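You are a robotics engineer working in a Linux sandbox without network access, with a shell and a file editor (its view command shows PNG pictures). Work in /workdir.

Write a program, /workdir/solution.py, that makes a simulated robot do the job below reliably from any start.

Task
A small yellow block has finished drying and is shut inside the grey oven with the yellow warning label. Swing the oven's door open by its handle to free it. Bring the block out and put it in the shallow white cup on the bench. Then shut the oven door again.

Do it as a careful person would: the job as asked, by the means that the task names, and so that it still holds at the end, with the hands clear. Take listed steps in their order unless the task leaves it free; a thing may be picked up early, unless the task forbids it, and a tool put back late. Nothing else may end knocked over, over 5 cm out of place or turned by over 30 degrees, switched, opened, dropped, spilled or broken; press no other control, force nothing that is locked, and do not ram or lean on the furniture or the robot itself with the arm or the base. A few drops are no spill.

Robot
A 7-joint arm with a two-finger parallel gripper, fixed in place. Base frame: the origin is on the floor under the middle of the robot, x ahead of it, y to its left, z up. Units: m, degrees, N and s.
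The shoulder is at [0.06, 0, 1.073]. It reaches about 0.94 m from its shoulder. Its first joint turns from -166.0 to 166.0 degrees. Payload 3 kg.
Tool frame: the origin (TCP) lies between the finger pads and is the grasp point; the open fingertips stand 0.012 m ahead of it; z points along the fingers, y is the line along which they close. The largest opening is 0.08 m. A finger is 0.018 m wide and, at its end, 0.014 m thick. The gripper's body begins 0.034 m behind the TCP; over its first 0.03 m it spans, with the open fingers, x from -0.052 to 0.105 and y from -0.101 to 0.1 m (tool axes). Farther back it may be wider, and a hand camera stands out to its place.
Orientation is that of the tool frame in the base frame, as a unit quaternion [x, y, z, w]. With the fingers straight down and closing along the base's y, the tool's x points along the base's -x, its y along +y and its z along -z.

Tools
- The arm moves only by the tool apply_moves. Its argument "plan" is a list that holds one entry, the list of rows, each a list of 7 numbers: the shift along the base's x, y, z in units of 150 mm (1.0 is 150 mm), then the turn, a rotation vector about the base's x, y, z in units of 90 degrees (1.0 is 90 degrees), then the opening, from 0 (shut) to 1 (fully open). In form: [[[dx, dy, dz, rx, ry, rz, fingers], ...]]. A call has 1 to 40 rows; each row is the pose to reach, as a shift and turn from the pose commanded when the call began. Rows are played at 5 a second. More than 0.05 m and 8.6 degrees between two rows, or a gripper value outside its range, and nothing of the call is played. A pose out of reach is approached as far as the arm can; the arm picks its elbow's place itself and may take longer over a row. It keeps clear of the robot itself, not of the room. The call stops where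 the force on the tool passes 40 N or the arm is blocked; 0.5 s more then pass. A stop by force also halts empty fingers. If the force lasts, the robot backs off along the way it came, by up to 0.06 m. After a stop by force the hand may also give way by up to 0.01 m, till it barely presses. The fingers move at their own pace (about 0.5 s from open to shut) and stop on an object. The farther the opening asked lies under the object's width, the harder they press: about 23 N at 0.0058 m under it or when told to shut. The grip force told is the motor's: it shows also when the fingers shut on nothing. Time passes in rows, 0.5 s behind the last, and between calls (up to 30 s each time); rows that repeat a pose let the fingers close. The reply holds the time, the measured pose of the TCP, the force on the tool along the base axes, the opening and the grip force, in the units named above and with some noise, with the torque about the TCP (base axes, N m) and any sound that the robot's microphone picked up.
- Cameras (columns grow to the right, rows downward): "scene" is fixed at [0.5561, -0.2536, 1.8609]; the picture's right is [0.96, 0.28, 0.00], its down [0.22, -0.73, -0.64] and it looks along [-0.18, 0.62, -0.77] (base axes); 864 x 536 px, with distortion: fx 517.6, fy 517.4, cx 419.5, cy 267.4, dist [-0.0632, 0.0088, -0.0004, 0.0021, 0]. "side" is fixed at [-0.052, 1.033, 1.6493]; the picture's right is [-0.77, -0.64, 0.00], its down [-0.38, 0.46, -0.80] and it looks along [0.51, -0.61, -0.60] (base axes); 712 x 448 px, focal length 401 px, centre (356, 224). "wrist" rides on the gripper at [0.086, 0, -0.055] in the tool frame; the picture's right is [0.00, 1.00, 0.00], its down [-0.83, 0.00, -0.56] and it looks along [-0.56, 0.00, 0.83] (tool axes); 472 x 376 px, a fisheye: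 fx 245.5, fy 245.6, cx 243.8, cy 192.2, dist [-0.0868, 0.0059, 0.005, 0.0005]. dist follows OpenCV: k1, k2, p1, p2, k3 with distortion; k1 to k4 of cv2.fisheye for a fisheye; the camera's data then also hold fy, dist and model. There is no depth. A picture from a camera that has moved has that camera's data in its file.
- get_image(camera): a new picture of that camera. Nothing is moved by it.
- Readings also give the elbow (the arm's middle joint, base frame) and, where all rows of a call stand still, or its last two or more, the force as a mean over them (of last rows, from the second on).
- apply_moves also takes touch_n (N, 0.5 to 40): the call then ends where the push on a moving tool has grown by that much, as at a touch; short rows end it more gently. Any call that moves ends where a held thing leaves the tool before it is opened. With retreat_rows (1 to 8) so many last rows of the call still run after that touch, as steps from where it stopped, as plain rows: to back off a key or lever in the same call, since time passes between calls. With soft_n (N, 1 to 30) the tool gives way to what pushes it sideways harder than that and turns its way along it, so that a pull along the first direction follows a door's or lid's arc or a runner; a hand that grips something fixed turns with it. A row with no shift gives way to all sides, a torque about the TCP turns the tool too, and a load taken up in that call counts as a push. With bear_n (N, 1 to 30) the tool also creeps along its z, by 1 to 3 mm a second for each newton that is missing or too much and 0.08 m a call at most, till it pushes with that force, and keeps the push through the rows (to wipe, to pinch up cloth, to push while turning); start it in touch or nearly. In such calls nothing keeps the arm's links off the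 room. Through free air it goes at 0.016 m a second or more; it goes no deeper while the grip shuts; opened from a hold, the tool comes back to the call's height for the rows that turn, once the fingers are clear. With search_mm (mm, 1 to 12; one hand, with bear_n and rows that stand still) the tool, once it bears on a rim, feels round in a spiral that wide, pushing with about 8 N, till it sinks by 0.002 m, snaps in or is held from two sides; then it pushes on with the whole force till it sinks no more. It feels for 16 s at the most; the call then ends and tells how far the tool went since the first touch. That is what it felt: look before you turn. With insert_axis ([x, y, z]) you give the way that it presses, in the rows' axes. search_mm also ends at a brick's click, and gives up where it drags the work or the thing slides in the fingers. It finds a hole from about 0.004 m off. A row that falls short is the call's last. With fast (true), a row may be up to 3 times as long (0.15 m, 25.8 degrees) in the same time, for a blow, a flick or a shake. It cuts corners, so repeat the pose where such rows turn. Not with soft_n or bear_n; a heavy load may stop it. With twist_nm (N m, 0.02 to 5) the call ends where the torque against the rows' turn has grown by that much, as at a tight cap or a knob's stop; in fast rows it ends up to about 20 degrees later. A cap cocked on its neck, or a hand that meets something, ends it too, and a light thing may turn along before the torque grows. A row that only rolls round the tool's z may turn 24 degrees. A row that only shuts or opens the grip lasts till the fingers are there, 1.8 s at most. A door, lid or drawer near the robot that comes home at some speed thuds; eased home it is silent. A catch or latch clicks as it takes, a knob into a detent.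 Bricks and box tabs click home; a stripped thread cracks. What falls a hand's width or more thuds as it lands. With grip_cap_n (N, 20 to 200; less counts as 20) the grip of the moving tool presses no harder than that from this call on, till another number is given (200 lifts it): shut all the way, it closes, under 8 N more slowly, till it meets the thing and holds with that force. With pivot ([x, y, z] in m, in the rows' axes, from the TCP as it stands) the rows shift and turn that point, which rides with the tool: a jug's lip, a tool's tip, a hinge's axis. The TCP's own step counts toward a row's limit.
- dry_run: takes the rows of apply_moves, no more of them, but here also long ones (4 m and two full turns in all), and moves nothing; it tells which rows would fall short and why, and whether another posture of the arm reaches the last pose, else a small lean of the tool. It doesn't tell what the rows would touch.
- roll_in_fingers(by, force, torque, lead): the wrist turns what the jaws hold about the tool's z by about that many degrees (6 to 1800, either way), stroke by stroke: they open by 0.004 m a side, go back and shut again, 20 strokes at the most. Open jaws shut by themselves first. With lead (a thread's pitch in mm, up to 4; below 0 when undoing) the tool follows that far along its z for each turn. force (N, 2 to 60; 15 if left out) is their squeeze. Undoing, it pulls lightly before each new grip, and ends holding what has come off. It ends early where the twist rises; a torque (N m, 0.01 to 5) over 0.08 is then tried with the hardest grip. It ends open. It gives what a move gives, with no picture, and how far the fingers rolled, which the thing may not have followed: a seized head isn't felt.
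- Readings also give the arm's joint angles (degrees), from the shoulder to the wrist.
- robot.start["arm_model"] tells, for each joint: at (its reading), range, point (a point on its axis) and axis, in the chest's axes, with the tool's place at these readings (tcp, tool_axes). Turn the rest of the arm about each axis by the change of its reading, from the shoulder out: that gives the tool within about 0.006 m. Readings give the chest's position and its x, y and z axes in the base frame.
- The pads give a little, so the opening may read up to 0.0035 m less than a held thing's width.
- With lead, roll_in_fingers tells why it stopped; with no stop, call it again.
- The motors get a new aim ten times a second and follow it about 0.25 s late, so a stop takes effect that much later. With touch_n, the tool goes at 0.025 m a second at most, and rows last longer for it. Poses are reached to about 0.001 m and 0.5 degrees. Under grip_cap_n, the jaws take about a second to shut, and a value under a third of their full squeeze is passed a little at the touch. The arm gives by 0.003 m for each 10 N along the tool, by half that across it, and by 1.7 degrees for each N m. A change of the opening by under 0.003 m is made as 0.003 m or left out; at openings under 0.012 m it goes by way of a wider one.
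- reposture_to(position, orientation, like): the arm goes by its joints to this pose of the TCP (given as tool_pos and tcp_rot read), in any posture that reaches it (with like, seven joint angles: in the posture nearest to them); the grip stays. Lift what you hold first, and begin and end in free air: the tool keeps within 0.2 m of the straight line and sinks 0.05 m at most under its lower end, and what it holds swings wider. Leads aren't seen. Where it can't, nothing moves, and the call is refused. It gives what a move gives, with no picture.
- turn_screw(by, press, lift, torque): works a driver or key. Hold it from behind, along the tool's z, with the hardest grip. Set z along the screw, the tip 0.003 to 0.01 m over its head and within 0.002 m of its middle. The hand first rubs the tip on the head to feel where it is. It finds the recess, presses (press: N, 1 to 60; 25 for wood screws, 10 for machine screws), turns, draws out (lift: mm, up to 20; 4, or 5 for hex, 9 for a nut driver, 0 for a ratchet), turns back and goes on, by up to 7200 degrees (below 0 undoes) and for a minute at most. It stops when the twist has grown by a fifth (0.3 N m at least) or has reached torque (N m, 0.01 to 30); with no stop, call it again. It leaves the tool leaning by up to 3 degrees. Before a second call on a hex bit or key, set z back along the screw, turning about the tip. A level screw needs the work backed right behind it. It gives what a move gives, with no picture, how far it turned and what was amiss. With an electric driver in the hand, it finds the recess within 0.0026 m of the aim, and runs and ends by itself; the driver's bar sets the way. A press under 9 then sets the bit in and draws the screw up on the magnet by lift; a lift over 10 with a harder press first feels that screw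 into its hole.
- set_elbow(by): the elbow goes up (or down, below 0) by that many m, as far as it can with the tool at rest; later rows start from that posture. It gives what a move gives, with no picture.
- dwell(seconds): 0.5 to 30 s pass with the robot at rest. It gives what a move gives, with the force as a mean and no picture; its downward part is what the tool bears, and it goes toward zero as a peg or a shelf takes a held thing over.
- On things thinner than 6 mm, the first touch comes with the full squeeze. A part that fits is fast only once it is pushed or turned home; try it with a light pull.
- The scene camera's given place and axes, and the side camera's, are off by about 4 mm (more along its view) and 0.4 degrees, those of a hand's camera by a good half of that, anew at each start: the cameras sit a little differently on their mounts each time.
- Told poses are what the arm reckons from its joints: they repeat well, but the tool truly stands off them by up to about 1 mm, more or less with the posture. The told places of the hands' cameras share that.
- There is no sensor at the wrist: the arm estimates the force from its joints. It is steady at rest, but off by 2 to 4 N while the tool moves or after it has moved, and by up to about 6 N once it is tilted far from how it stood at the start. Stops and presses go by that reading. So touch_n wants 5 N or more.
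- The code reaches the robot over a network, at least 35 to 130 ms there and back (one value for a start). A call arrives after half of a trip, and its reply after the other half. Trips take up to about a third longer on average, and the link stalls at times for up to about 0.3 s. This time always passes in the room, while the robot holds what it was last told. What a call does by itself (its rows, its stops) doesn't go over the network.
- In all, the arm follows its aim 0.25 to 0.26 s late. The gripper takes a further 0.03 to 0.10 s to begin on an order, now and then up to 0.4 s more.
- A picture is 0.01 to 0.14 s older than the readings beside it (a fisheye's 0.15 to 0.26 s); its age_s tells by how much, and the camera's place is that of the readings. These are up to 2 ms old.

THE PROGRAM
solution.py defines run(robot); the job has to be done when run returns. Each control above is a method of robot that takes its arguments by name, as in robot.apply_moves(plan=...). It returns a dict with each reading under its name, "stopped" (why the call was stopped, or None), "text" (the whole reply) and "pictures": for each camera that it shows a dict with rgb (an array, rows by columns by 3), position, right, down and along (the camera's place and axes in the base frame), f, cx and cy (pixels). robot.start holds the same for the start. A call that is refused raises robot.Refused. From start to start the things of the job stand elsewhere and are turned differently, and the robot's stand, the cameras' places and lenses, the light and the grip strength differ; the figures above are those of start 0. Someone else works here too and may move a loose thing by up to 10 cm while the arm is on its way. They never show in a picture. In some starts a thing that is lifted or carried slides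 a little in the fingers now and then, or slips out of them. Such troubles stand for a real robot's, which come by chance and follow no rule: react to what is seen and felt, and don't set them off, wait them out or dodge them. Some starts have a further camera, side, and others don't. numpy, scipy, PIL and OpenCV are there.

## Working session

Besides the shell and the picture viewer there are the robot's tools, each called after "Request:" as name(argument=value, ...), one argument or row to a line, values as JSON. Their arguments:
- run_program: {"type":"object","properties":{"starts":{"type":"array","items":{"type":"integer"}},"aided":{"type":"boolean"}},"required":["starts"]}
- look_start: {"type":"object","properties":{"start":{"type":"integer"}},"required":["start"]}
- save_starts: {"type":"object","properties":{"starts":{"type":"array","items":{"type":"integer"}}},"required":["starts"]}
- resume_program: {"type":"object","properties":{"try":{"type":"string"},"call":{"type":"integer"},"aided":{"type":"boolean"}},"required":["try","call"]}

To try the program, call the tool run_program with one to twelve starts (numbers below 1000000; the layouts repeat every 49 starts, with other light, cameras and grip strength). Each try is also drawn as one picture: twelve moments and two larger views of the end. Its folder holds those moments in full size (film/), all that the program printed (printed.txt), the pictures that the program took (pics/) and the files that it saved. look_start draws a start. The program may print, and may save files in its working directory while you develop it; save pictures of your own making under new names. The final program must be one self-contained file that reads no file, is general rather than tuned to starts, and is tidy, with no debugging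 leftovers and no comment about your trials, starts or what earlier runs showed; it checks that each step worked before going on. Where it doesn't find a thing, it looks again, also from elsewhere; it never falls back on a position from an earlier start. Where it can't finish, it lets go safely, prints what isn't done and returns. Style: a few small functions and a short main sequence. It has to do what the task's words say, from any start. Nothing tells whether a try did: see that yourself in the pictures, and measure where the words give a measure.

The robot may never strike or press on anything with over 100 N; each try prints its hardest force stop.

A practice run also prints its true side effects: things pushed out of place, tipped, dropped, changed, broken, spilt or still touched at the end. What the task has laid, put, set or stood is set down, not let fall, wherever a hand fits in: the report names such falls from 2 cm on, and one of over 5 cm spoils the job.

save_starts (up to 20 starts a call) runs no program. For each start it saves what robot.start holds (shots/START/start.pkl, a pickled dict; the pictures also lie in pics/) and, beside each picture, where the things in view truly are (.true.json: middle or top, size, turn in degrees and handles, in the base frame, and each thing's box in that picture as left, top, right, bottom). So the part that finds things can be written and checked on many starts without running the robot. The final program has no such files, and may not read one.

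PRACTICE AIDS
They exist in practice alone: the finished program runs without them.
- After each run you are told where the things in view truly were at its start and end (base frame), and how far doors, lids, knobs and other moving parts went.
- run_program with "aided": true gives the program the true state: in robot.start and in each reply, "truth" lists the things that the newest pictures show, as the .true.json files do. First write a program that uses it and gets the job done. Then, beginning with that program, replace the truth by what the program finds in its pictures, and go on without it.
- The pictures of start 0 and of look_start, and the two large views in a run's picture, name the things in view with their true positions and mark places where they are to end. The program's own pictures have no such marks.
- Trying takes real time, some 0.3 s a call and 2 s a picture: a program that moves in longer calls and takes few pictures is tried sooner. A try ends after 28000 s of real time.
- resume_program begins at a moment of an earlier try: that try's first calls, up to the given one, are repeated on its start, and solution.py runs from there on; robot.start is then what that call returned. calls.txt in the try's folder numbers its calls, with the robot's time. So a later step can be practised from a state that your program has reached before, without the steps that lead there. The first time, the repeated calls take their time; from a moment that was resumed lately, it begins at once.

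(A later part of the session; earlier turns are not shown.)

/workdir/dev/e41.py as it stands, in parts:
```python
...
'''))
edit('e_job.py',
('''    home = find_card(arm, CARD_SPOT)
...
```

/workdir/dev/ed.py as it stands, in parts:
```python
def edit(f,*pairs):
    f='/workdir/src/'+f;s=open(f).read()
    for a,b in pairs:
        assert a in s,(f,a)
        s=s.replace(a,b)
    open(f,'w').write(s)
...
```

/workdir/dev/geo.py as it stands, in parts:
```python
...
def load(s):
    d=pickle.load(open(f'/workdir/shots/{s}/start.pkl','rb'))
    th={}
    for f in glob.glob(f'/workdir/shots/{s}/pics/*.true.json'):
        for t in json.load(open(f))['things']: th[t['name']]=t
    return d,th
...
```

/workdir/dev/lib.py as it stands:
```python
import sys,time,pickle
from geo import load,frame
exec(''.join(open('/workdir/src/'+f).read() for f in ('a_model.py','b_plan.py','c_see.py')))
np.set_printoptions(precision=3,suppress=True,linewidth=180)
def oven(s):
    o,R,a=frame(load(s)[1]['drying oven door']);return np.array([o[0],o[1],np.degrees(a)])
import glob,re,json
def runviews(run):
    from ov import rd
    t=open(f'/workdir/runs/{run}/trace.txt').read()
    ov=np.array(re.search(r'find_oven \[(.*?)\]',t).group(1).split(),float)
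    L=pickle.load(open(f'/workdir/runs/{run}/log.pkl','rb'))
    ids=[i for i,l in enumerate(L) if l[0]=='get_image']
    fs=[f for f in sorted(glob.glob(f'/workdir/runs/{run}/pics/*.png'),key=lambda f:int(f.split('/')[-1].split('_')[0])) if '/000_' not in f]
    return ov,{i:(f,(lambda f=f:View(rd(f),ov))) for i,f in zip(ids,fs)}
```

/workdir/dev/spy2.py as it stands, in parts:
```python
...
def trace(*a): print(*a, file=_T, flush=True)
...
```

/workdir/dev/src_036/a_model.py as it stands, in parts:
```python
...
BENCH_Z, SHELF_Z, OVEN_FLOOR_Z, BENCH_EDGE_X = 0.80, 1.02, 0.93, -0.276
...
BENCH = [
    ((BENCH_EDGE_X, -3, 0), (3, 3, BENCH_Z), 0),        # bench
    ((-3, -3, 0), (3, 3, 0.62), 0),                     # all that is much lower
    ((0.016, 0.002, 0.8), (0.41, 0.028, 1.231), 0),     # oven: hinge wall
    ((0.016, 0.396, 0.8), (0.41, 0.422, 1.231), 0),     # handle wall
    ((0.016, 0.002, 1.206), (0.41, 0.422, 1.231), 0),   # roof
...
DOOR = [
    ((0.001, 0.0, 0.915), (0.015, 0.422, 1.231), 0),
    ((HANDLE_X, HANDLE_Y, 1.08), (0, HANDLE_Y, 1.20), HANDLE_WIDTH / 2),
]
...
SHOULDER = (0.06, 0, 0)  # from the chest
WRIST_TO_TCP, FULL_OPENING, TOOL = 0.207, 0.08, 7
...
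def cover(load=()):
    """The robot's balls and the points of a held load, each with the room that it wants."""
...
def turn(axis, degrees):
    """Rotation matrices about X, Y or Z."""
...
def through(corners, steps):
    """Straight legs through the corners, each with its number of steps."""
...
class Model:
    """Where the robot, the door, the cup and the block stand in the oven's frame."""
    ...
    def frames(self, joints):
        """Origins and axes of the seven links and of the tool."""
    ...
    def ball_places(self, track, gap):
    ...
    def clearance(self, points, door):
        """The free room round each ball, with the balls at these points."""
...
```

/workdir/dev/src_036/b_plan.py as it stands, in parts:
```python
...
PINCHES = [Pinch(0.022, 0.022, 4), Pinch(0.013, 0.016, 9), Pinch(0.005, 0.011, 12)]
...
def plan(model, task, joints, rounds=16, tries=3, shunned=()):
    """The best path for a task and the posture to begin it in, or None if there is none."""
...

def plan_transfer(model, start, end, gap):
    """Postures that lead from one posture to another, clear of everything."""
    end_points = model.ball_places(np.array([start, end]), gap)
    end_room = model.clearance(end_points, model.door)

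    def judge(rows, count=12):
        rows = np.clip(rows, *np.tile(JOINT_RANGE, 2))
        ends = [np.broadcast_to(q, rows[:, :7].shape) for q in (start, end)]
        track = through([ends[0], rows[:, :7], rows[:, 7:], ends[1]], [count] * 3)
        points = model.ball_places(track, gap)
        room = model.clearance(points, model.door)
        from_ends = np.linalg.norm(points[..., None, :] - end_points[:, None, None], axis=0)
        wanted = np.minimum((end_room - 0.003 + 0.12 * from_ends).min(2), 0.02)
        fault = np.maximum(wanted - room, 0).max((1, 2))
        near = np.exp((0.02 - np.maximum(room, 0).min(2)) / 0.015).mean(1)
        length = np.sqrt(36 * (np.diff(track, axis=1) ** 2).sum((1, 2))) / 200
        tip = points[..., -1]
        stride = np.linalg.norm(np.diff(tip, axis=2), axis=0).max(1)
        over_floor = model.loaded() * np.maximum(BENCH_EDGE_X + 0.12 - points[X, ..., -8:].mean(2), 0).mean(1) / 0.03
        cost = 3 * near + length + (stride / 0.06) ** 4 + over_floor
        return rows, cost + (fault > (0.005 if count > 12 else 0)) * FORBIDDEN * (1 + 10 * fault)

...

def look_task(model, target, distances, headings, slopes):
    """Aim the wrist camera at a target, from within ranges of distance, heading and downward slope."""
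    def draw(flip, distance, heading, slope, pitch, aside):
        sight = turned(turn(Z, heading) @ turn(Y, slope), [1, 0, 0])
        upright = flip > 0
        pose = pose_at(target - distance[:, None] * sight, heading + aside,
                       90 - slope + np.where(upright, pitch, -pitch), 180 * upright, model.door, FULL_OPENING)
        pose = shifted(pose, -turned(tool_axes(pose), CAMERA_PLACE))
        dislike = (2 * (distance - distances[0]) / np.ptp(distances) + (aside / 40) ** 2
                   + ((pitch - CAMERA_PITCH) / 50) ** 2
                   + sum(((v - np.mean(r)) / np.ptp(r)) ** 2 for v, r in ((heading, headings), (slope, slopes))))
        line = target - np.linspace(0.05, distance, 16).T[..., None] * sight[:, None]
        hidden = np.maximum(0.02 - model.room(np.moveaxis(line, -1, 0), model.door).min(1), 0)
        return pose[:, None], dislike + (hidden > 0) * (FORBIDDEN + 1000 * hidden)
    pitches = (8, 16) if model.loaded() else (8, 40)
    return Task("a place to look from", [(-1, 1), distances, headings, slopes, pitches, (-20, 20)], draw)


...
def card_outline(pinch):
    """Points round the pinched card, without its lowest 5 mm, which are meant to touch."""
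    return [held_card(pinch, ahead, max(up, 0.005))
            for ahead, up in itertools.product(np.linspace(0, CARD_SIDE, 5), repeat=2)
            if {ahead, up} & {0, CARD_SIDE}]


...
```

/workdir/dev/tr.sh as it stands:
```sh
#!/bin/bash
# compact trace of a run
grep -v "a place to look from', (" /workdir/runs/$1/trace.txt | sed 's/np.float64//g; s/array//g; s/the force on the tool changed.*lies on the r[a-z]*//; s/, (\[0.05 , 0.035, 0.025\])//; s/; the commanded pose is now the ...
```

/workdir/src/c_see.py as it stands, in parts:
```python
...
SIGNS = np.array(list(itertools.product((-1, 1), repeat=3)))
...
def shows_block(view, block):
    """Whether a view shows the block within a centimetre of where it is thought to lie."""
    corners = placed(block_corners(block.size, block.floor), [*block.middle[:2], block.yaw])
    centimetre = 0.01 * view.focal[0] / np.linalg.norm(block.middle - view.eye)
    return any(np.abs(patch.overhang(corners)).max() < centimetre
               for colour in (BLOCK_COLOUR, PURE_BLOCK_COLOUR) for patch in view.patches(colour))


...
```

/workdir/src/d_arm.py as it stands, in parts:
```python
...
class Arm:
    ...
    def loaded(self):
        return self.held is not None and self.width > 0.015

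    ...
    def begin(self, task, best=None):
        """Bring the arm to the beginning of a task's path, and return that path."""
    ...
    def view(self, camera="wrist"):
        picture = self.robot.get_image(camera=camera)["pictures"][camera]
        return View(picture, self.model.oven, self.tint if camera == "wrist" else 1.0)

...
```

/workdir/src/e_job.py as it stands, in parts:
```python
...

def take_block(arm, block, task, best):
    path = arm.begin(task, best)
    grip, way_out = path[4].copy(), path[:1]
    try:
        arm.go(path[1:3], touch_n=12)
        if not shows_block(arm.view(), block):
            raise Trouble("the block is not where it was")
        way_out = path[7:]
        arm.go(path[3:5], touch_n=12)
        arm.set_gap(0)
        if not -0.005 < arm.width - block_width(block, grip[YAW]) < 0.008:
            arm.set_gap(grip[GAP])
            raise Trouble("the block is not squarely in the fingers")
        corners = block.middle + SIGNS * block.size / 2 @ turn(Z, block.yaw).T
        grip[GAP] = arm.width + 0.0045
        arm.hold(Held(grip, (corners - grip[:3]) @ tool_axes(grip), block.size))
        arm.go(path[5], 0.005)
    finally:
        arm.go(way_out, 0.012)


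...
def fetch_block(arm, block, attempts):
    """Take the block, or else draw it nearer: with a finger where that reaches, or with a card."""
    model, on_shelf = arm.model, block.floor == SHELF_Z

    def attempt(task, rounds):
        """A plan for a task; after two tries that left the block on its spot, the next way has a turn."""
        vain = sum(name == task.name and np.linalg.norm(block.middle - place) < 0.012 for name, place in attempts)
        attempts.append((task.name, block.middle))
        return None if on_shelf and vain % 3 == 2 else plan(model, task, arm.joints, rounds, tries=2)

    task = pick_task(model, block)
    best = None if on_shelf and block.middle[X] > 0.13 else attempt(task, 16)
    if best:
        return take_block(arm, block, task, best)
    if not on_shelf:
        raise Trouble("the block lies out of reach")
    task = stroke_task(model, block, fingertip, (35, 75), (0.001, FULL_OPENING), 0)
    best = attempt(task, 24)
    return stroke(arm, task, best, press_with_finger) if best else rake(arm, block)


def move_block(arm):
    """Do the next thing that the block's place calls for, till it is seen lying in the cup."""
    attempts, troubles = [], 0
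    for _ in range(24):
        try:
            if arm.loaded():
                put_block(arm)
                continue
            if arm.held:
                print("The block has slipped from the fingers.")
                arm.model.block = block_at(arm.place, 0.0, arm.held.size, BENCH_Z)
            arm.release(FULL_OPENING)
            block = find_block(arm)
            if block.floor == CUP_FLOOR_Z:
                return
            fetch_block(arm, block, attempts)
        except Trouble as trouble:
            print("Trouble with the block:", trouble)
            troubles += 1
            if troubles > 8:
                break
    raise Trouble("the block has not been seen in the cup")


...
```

```bash
cd /workdir/dev; cat > c43.py <<'E'
import pickle,sys,glob,re,numpy as np
np.set_printoptions(precision=2,suppress=True,linewidth=200)
# where the block goes while held (ends of calls)
for run in sorted(glob.glob('/workdir/runs/0[3-9][0-9]_*')):
    if len(sys.argv)>1 and not any(a in run for a in sys.argv[1:]): continue
    try: L=pickle.load(open(run+'/log.pkl','rb'))
    except Exception: continue
    t=open(run+'/trace.txt').read()
    m=re.search(r'find_oven \[(.*?)\]',t)
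    if not m: continue
    ov=np.array(m.group(1).split(),float);a=np.radians(ov[2]);R=np.array([[np.cos(a),-np.sin(a),0],[np.sin(a),np.cos(a),0],[0,0,1]])
    out=[];cur=None
    for i,(n,k,o,_) in enumerate(L):
        if 'gripper_width' not in o: continue
        w=o['gripper_width'];g=k['plan'][0][-1][6] if n=='apply_moves' else None
        p=(np.array(o['tool_pos'])-[ov[0],ov[1],0])@R
        if cur is None and g==0 and w>0.02: cur=[p]
        elif cur is not None:
            cur.append(p)
            if 'left the tool' in str(o.get('stopped')) or g:
                c=np.array(cur);out.append('%s zmax %.2f xmin %.2f'%('S' if c[0,2]>1 else 'b',c[:,2].max(),c[:,0].min()));cur=None
    print(run.split('/')[-1],' | '.join(out))
E
python c43.py 033_ 034_ 035_ 041_
```

```text
033_start203 S zmax 1.07 xmin -0.15 | b zmax 1.02 xmin -0.20
033_start206 S zmax 1.12 xmin -0.15 | b zmax 0.95 xmin -0.21
033_start210 S zmax 1.10 xmin -0.12 | b zmax 1.01 xmin -0.21
033_start211 S zmax 1.09 xmin -0.00 | b zmax 0.98 xmin -0.19
033_start212 S zmax 1.12 xmin -0.12 | b zmax 0.97 xmin -0.14
033_start213 S zmax 1.11 xmin -0.13 | b zmax 0.97 xmin -0.14
033_start216 S zmax 1.11 xmin -0.12 | b zmax 0.89 xmin -0.12 | b zmax 0.96 xmin -0.16
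033_start217 S zmax 1.12 xmin -0.12 | b zmax 0.98 xmin -0.17
033_start218 S zmax 1.12 xmin -0.13 | b zmax 0.94 xmin -0.19
033_start219 S zmax 1.10 xmin -0.15 | b zmax 1.07 xmin -0.23
033_start223 S zmax 1.11 xmin -0.15 | b zmax 0.86 xmin -0.14 | b zmax 0.98 xmin -0.14
033_start224 S zmax 1.09 xmin 0.03 | S zmax 1.10 xmin -0.00 | b zmax 0.98 xmin -0.16
034_start226 S zmax 1.12 xmin -0.14 | b zmax 0.95 xmin -0.15
034_start227 S zmax 1.11 xmin -0.14 | b zmax 1.00 xmin -0.16
034_start229 S zmax 1.07 xmin -0.50 | b zmax 0.97 xmin -0.16
034_start231 S zmax 1.08 xmin -0.15 | b zmax 0.96 xmin -0.14
034_start232 S zmax 1.07 xmin -0.17 | b zmax 0.88 xmin -0.14 | b zmax 0.99 xmin -0.16
034_start234 S zmax 1.06 xmin -0.14 | b zmax 1.05 xmin -0.17
034_start237 S zmax 1.10 xmin -0.12 | b zmax 0.93 xmin -0.12 | b zmax 1.04 xmin -0.24
034_start238 S zmax 1.06 xmin -0.16 | b zmax 0.94 xmin -0.16
034_start240 S zmax 1.12 xmin -0.12 | b zmax 0.98 xmin -0.22
034_start241 S zmax 1.11 xmin -0.12 | b zmax 0.99 xmin -0.14
034_start242 S zmax 1.10 xmin -0.14 | b zmax 0.92 xmin -0.13 | b zmax 0.98 xmin -0.16
034_start243 S zmax 1.11 xmin -0.12 | b zmax 1.11 xmin -0.22
035_start244 S zmax 1.12 xmin -0.12 | b zmax 1.06 xmin -0.18
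035_start246 S zmax 1.11 xmin -0.12 | b zmax 0.97 xmin -0.15
035_start250 S zmax 1.10 xmin -0.12 | b zmax 1.00 xmin -0.21
035_start256 S zmax 1.12 xmin -0.12 | b zmax 1.08 xmin -0.16
035_start257 S zmax 1.10 xmin 0.01 | b zmax 0.99 xmin -0.18
035_start258 S zmax 1.11 xmin -0.12 | b zmax 0.98 xmin -0.20
035_start264 
035_start269 S zmax 1.11 xmin -0.12 | b zmax 1.00 xmin -0.17
035_start270 S zmax 1.11 xmin -0.12 | b zmax 0.97 xmin -0.15
035_start274 S zmax 1.11 xmin -0.14 | b zmax 1.16 xmin -0.16
035_start277 S zmax 1.10 xmin -0.14 | b zmax 1.02 xmin -0.16
035_start282 S zmax 1.11 xmin -0.14 | b zmax 1.01 xmin -0.21
041_start327 S zmax 1.10 xmin -0.16 | b zmax 0.90 xmin -0.13 | b zmax 0.86 xmin -0.13 | b zmax 0.88 xmin -0.13 | b zmax 1.01 xmin -0.16
041_start328 S zmax 1.11 xmin -0.13 | b zmax 0.94 xmin -0.15
041_start329 S zmax 1.08 xmin -0.15 | b zmax 0.95 xmin -0.14
041_start330 S zmax 1.11 xmin -0.20
041_start331 S zmax 1.11 xmin -0.14 | b zmax 1.01 xmin -0.20
041_start332 S zmax 1.09 xmin -0.15 | b zmax 0.97 xmin -0.15
041_start333 S zmax 1.06 xmin -0.16 | b zmax 1.55 xmin -0.13
041_start334 S zmax 1.11 xmin -0.15 | b zmax 0.87 xmin -0.12 | b zmax 1.26 xmin -0.18 | b zmax 1.11 xmin -0.14 | b zmax 1.00 xmin -0.19
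041_start335 S zmax 1.10 xmin -0.12 | b zmax 1.01 xmin -0.23
041_start336 S zmax 1.06 xmin -0.15 | b zmax 0.88 xmin -0.13 | b zmax 0.94 xmin -0.16
041_start337 S zmax 1.09 xmin -0.13 | b zmax 0.96 xmin -0.14
041_start338 S zmax 1.11 xmin -0.11 | b zmax 1.05 xmin -0.25 | b zmax 0.96 xmin -0.04 | b zmax 0.93 xmin -0.04 | b zmax 1.03 xmin -0.23
```

```bash
cd /workdir; dev/tr.sh 041_start333 190 | sed -n 8,24p; dev/tr.sh 034_start229 190 | sed -n 8,20p;  dev/tr.sh 035_start274 190 | tail -16 | head -10
```

```text
40 spot_block (([0.054, 0.119, 1.032]), 106) 0.1s
44 spot_block (([0.057, 0.121, 1.032]), 104) 0.0s
44 plan ('take the block', ((7.4), [-1.717, 11.683, 58.025, 1.319, 8.0, 26.722, 0.002], [52, 24, -65, 117, -57, 31, -74])) 1.5s
55 take_block ('Fmax 3', 0.0346) 2.2s
55 plan ('set the block down', ((1.2), [-0.127, 0.111, -86.969, -2.315, 0.002], [44, 32, -62, 128, -55, 32, -56])) 1.2s
  STOP 60 apply_moves 6 stopped in row 14:  [0.4, 0.4, 2.6] 0.0346
62 put_block ('Fmax 3', 0.0396) 3.4s
67 spot_cup None 0.1s
67 spot_block (([-0.127,  0.107,  0.812]), 94) 0.1s
67 plan ('take the block', ((0.5), [-2.5, 0.163, 17.8, 0.488, 90.0, 0.583, 0.003], [35, 25, -58, 126, 9, 33, 59])) 2.1s
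79 take_block ('Fmax 3', 0.0346) 2.3s
79 plan ('set the block down', ((4.6), [0.148, 0.496, -61.098, -3.227, 0.006], [-9, 76, 68, 39, -79, 87, 89])) 1.0s
89 spot_cup [0.145 0.498 0.845] 0.1s
93 put_block ('Fmax 3', 0.0396) 5.8s
102 spot_cup [0.15  0.493 0.845] 0.1s
102 spot_block (([0.15 , 0.493, 0.817]), 0) 0.0s
102 plan ('swing the door', ((1.2), [1.5, 1.178, 40.694, 41.073, 45.523, -18.33, -0.022, -1.683], [-83, 25, 18, 64, 20, 125, -135])) 3.7s
39 spot_block (([0.127, 0.325, 1.032]), 34) 0.1s
43 spot_block (([0.127, 0.326, 1.032]), 34) 0.1s
43 plan ('take the block', ((7.9), [0.439, 1.725, 57.7, 1.339, 8.0, 3.674, 0.004], [47, 31, -37, 97, 101, 27, 84])) 1.4s
58 take_block ('Fmax 3', 0.0345) 2.3s
58 plan ('set the block down', ((1.2), [-0.136, 0.408, 69.49, -2.343, 0.002], [54, 27, -28, 116, 107, 42, 54])) 1.1s
  REFUSED 62 reposture_to it found no way there; nothing moved
  STOP 69 apply_moves 6 stopped in row 14:  [-2.3, 1.6, 0.1] 0.0345
71 put_block ('Fmax 4', 0.0386) 10.0s
76 spot_cup [-0.143  0.609  0.845] 0.0s
76 spot_block (([-0.14 ,  0.408,  0.812]), 71) 0.1s
76 plan ('take the block', ((0.5), [0.228, -0.046, 17.746, 0.067, 90.0, -0.624, 0.004], [43, 25, -13, 111, 30, 34, -61])) 1.6s
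89 take_block ('Fmax 3', 0.0345) 2.2s
89 plan ('set the block down', ((3.0), [-0.143, 0.609, 89.427, -4.773, 0.006], [50, 48, -11, 69, 21, 56, -56])) 1.1s
  STOP 155 apply_moves 6 stopped in row 14:  [-1.0, 0.5, 1.1] 0.0493
157 put_block ('Fmax 3', 0.0534) 3.6s
162 spot_cup [-0.043  0.538  0.845] 0.0s
162 spot_block (([-0.142,  0.366,  0.812]), 118) 0.1s
162 plan ('take the block', ((0.5), [0.107, -0.07, 17.815, -0.49, 90.0, 0.239, 0.003], [-82, 59, 69, 93, -40, 66, -80])) 1.7s
175 take_block ('Fmax 3', 0.0343) 2.1s
175 plan ('set the block down', ((3.0), [-0.043, 0.538, 70.21, -5.023, 0.006], [-35, 66, 37, 45, -26, 67, -36])) 1.0s
179 spot_cup [-0.042  0.536  0.845] 0.1s
183 put_block ('Fmax 3', 0.0391) 3.6s
188 spot_cup [-0.036  0.538  0.845] 0.1s
```

```bash
cd /workdir/dev; cat > e42.py <<'E'
from ed import *
edit('b_plan.py',
('''        over_floor = model.loaded() * np.maximum(BENCH_EDGE_X + 0.12 - points[X, ..., -8:].mean(2), 0).mean(1) / 0.03
        cost = 3 * near + length + (stride / 0.06) ** 4 + over_floor
''','''        x, _, z = points[..., -8:].mean(3)  # a load is carried low and over the bench
        fall = np.maximum(BENCH_EDGE_X + 0.12 - x, 0) / 0.03 + (z - BENCH_Z) / 0.07
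        cost = 3 * near + length + (stride / 0.06) ** 4 + model.loaded() * fall.mean(1)
'''))
edit('e_job.py',
('''def take_block(arm, block, task, best):
    path = arm.begin(task, best)
''','''def take_block(arm, block, task, best, sure):
    """Grip the block and lift it out; unless its place is sure, look at it once more on the way."""
    path = arm.begin(task, best)
'''),
('''        if not shows_block(arm.view(), block):''','''        if not sure and not shows_block(arm.view(), block):'''),
('''    model, on_shelf = arm.model, block.floor == SHELF_Z

    def attempt(task, rounds):
        """A plan for a task; after two tries that left the block on its spot, the next way has a turn."""
        vain = sum(name == task.name and np.linalg.norm(block.middle - place) < 0.012 for name, place in attempts)
        attempts.append((task.name, block.middle))
        return None if on_shelf and vain % 3 == 2 else plan(model, task, arm.joints, rounds, tries=2)
''','''    model, on_shelf = arm.model, block.floor == SHELF_Z
    vain = [name for name, place in attempts if np.linalg.norm(block.middle - place) < 0.012]

    def attempt(task, rounds):
        """A plan for a task; after two tries that left the block on its spot, the next way has a turn."""
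        attempts.append((task.name, block.middle))
        return None if on_shelf and vain.count(task.name) % 3 == 2 else plan(model, task, arm.joints, rounds, tries=2)
'''),
('''take_block(arm, block, task, best)
    if not''','''take_block(arm, block, task, best, sure=task.name in vain)
    if not'''),
('for _ in range(24):','for _ in range(36):'),('troubles > 8','troubles > 11'))
E
cp -r ../src src_041; python e42.py; cat > c44.py <<'E'
import lib,sys
from lib import *
def mk(run):
    t=open(f'/workdir/runs/{run}/trace.txt').read()
    L=pickle.load(open(f'/workdir/runs/{run}/log.pkl','rb'))
    m=Model(np.add(L[0][2]['chest position'],SHOULDER));m.oven=np.array(re.search(r'find_oven \[(.*?)\]',t).group(1).split(),float)
    m.bench_boxes,m.door_boxes=BENCH,DOOR
    m.door=float(re.findall(r'believed ([\d.]+)',t)[2])
    m.cup=np.array(re.search(r'spot_cup \[(.*?)\]',t).group(1).split(),float)
    return m,L
if __name__=='__main__':
  for run,i,end in [('041_start333',79,[-9,76,68,39,-79,87,89]),('041_start334',106,[5,43,7,76,-14,57,61]),('041_start334',126,[1,42,12,76,-19,58,64]),('035_start274',175,[-35,66,37,45,-26,67,-36]),('041_start338',89,[33,23,0,111,15,40,-61])]:
    m,L=mk(run);m.balls=cover(SIGNS*[.025,.0175,.0125]+[0,0,.008])
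    q=np.array(L[i][2]['joint angles'])
    for k in range(3):
        c=plan_transfer(m,q,np.array(end,float),.035);tr=through(c,[20]*3);p=m.frames(tr)[0][:,TOOL]
        print(run,'zmax %.2f xmin %.2f'%(p[:,2].max(),p[:,0].min()),'room %.3f'%m.clearance(m.ball_places(tr,.035),m.door).min(),'ends',p[[0,-1],2])
E
python c44.py
```

```text
041_start333 zmax 1.27 xmin -0.14 room 0.013 ends [0.932 0.94 ]
041_start333 zmax 1.37 xmin -0.13 room 0.013 ends [0.932 0.94 ]
041_start333 zmax 1.28 xmin -0.21 room 0.013 ends [0.932 0.94 ]
041_start334 zmax 0.94 xmin -0.16 room 0.022 ends [0.932 0.937]
041_start334 zmax 0.94 xmin -0.17 room 0.022 ends [0.932 0.937]
041_start334 zmax 0.94 xmin -0.16 room 0.022 ends [0.932 0.937]
041_start334 zmax 0.96 xmin -0.15 room 0.028 ends [0.956 0.954]
041_start334 zmax 0.96 xmin -0.16 room 0.028 ends [0.956 0.954]
041_start334 zmax 0.96 xmin -0.16 room 0.028 ends [0.956 0.954]
035_start274 zmax 0.93 xmin -0.17 room 0.027 ends [0.932 0.933]
035_start274 zmax 0.93 xmin -0.16 room 0.027 ends [0.932 0.933]
035_start274 zmax 0.93 xmin -0.17 room 0.027 ends [0.932 0.933]
041_start338 zmax 0.93 xmin -0.25 room 0.041 ends [0.931 0.929]
041_start338 zmax 0.93 xmin -0.25 room 0.044 ends [0.931 0.929]
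041_start338 zmax 0.93 xmin -0.25 room 0.050 ends [0.931 0.929]
```

```bash
cd /workdir/dev; cat > c45.py <<'E'
import lib,sys
from c44 import *
src=open('/workdir/dev/src_041/b_plan.py').read();a=src.index('def plan_transfer');b=src.index('def look_task')
exec(src[a:b].replace('def plan_transfer','def old_transfer'),lib.__dict__)
for run in ['035_start246','035_start250','035_start256','035_start257','035_start270','035_start274','035_start277','035_start282','041_start331','041_start335']:
    m,L=mk(run);m.balls=cover(card_outline(PINCHES[1]))
    ids=[i for i,(n,k,o,_) in enumerate(L) if 0.002<o.get('gripper_width',1)<0.005]
    if not ids: continue
    rep=[i for i in ids if L[i][0]=='reposture_to']
    i0=rep[0]-1;i1=next(i for i in rep if L[i+1][0]!='reposture_to')
    q0,q1=[np.array(L[i][2]['joint angles']) for i in (i0,i1)]
    for name,f in (('old',lib.old_transfer),('new',plan_transfer)):
      out=''
      for k in range(3):
        c=f(m,q1,q0,.004);tr=through(c,[20]*3);p=m.frames(tr)[0][:,TOOL]
        cl=m.clearance(m.ball_places(tr,.004),m.door);mid=(np.linalg.norm(p-p[0],axis=1)>.12)&(np.linalg.norm(p-p[-1],axis=1)>.12)
        out+=' | z %.2f-%.2f xmin %.2f card %.3f all %.3f len %3.0f'%(p[mid,2].min(),p[:,2].max(),p[:,0].min(),cl[mid][:,m.balls.radius==0].min(),cl[mid].min(),np.abs(np.diff(c,axis=0)).max(1).sum())
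      print(run,name,out)
E
python c45.py
```

```text
035_start246 old  | z 0.98-1.45 xmin -0.30 card 0.033 all 0.033 len 213 | z 0.99-1.58 xmin -0.30 card 0.039 all 0.039 len 252 | z 0.97-1.43 xmin -0.30 card 0.027 all 0.027 len 227
035_start246 new  | z 0.97-1.46 xmin -0.30 card 0.025 all 0.025 len 213 | z 0.99-1.42 xmin -0.30 card 0.024 all 0.024 len 238 | z 0.99-1.44 xmin -0.30 card 0.028 all 0.028 len 237
035_start250 old  | z 0.97-1.44 xmin -0.31 card 0.032 all 0.032 len 262 | z 0.97-1.56 xmin -0.31 card 0.037 all 0.037 len 298 | z 0.97-1.44 xmin -0.31 card 0.028 all 0.028 len 262
035_start250 new  | z 0.95-1.35 xmin -0.31 card 0.044 all 0.034 len 262 | z 0.95-1.41 xmin -0.31 card 0.050 all 0.038 len 262 | z 0.96-1.35 xmin -0.31 card 0.029 all 0.029 len 262
035_start256 old  | z 1.00-1.51 xmin -0.30 card 0.031 all 0.031 len 251 | z 0.98-1.54 xmin -0.30 card 0.026 all 0.026 len 251 | z 0.99-1.41 xmin -0.30 card 0.034 all 0.034 len 252
035_start256 new  | z 0.98-1.34 xmin -0.30 card 0.026 all 0.026 len 251 | z 0.97-1.48 xmin -0.30 card 0.023 all 0.023 len 251 | z 0.99-1.46 xmin -0.30 card 0.026 all 0.026 len 251
035_start257 old  | z 0.98-1.44 xmin -0.30 card 0.035 all 0.035 len 266 | z 0.99-1.53 xmin -0.30 card 0.030 all 0.030 len 272 | z 0.99-1.43 xmin -0.30 card 0.033 all 0.033 len 325
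035_start257 new  | z 0.97-1.45 xmin -0.30 card 0.026 all 0.026 len 291 | z 0.96-1.42 xmin -0.30 card 0.035 all 0.035 len 266 | z 0.95-1.40 xmin -0.30 card 0.046 all 0.039 len 266
035_start270 old  | z 0.99-1.45 xmin -0.31 card 0.036 all 0.036 len 216 | z 0.99-1.40 xmin -0.31 card 0.024 all 0.024 len 182 | z 0.98-1.46 xmin -0.31 card 0.029 all 0.029 len 176
035_start270 new  | z 0.92-1.39 xmin -0.39 card 0.029 all 0.029 len 220 | z 0.99-1.46 xmin -0.31 card 0.025 all 0.025 len 173 | z 0.97-1.41 xmin -0.31 card 0.036 all 0.036 len 210
035_start274 old  | z 0.97-1.48 xmin -0.30 card 0.044 all 0.044 len 245 | z 0.97-1.51 xmin -0.30 card 0.044 all 0.044 len 242 | z 0.95-1.46 xmin -0.30 card 0.029 all 0.029 len 250
035_start274 new  | z 0.96-1.41 xmin -0.30 card 0.025 all 0.025 len 301 | z 0.97-1.38 xmin -0.30 card 0.020 all 0.020 len 267 | z 0.97-1.43 xmin -0.30 card 0.023 all 0.023 len 235
035_start277 old  | z 0.98-1.47 xmin -0.31 card 0.029 all 0.029 len 227 | z 0.99-1.54 xmin -0.31 card 0.037 all 0.033 len 155 | z 0.99-1.45 xmin -0.31 card 0.038 all 0.038 len 190
035_start277 new  | z 0.99-1.42 xmin -0.31 card 0.026 all 0.026 len 191 | z 0.97-1.43 xmin -0.31 card 0.025 all 0.025 len 194 | z 0.98-1.55 xmin -0.31 card 0.021 all 0.021 len 231
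035_start282 old  | z 0.99-1.43 xmin -0.31 card 0.052 all 0.052 len 248 | z 0.99-1.43 xmin -0.31 card 0.041 all 0.041 len 249 | z 0.99-1.43 xmin -0.31 card 0.044 all 0.044 len 248
035_start282 new  | z 0.94-1.45 xmin -0.31 card 0.020 all 0.020 len 248 | z 0.99-1.44 xmin -0.31 card 0.033 all 0.033 len 248 | z 0.97-1.46 xmin -0.31 card 0.027 all 0.027 len 248
041_start331 old  | z 0.99-1.52 xmin -0.31 card 0.038 all 0.038 len 246 | z 0.99-1.38 xmin -0.31 card 0.046 all 0.046 len 246 | z 0.99-1.41 xmin -0.31 card 0.033 all 0.033 len 246
041_start331 new  | z 1.00-1.44 xmin -0.31 card 0.027 all 0.027 len 251 | z 0.99-1.39 xmin -0.31 card 0.020 all 0.020 len 265 | z 0.97-1.32 xmin -0.31 card 0.039 all 0.039 len 248
041_start335 old  | z 1.00-1.45 xmin -0.30 card 0.036 all 0.036 len 244 | z 0.96-1.51 xmin -0.30 card 0.023 all 0.023 len 221 | z 0.98-1.44 xmin -0.30 card 0.034 all 0.034 len 203
041_start335 new  | z 0.98-1.44 xmin -0.30 card 0.032 all 0.032 len 270 | z 1.00-1.43 xmin -0.30 card 0.036 all 0.036 len 271 | z 1.01-1.42 xmin -0.30 card 0.020 all 0.020 len 258
```

```bash
cd /workdir/dev; python - <<'E'
from ed import *
edit('b_plan.py',
('''  # a load is carried low and over the bench
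        fall = np.maximum(BENCH_EDGE_X + 0.12 - x, 0) / 0.03 + (z - BENCH_Z) / 0.07
''','''  # a load is kept over the bench, and the block low down
        fall = np.maximum(BENCH_EDGE_X + 0.12 - x, 0) / 0.03 + (model.block is None) * (z - BENCH_Z) / 0.07
'''))
E
cd ..; cat src/*.py dev/spy2.py > solution.py
```

```text
(no output)
```

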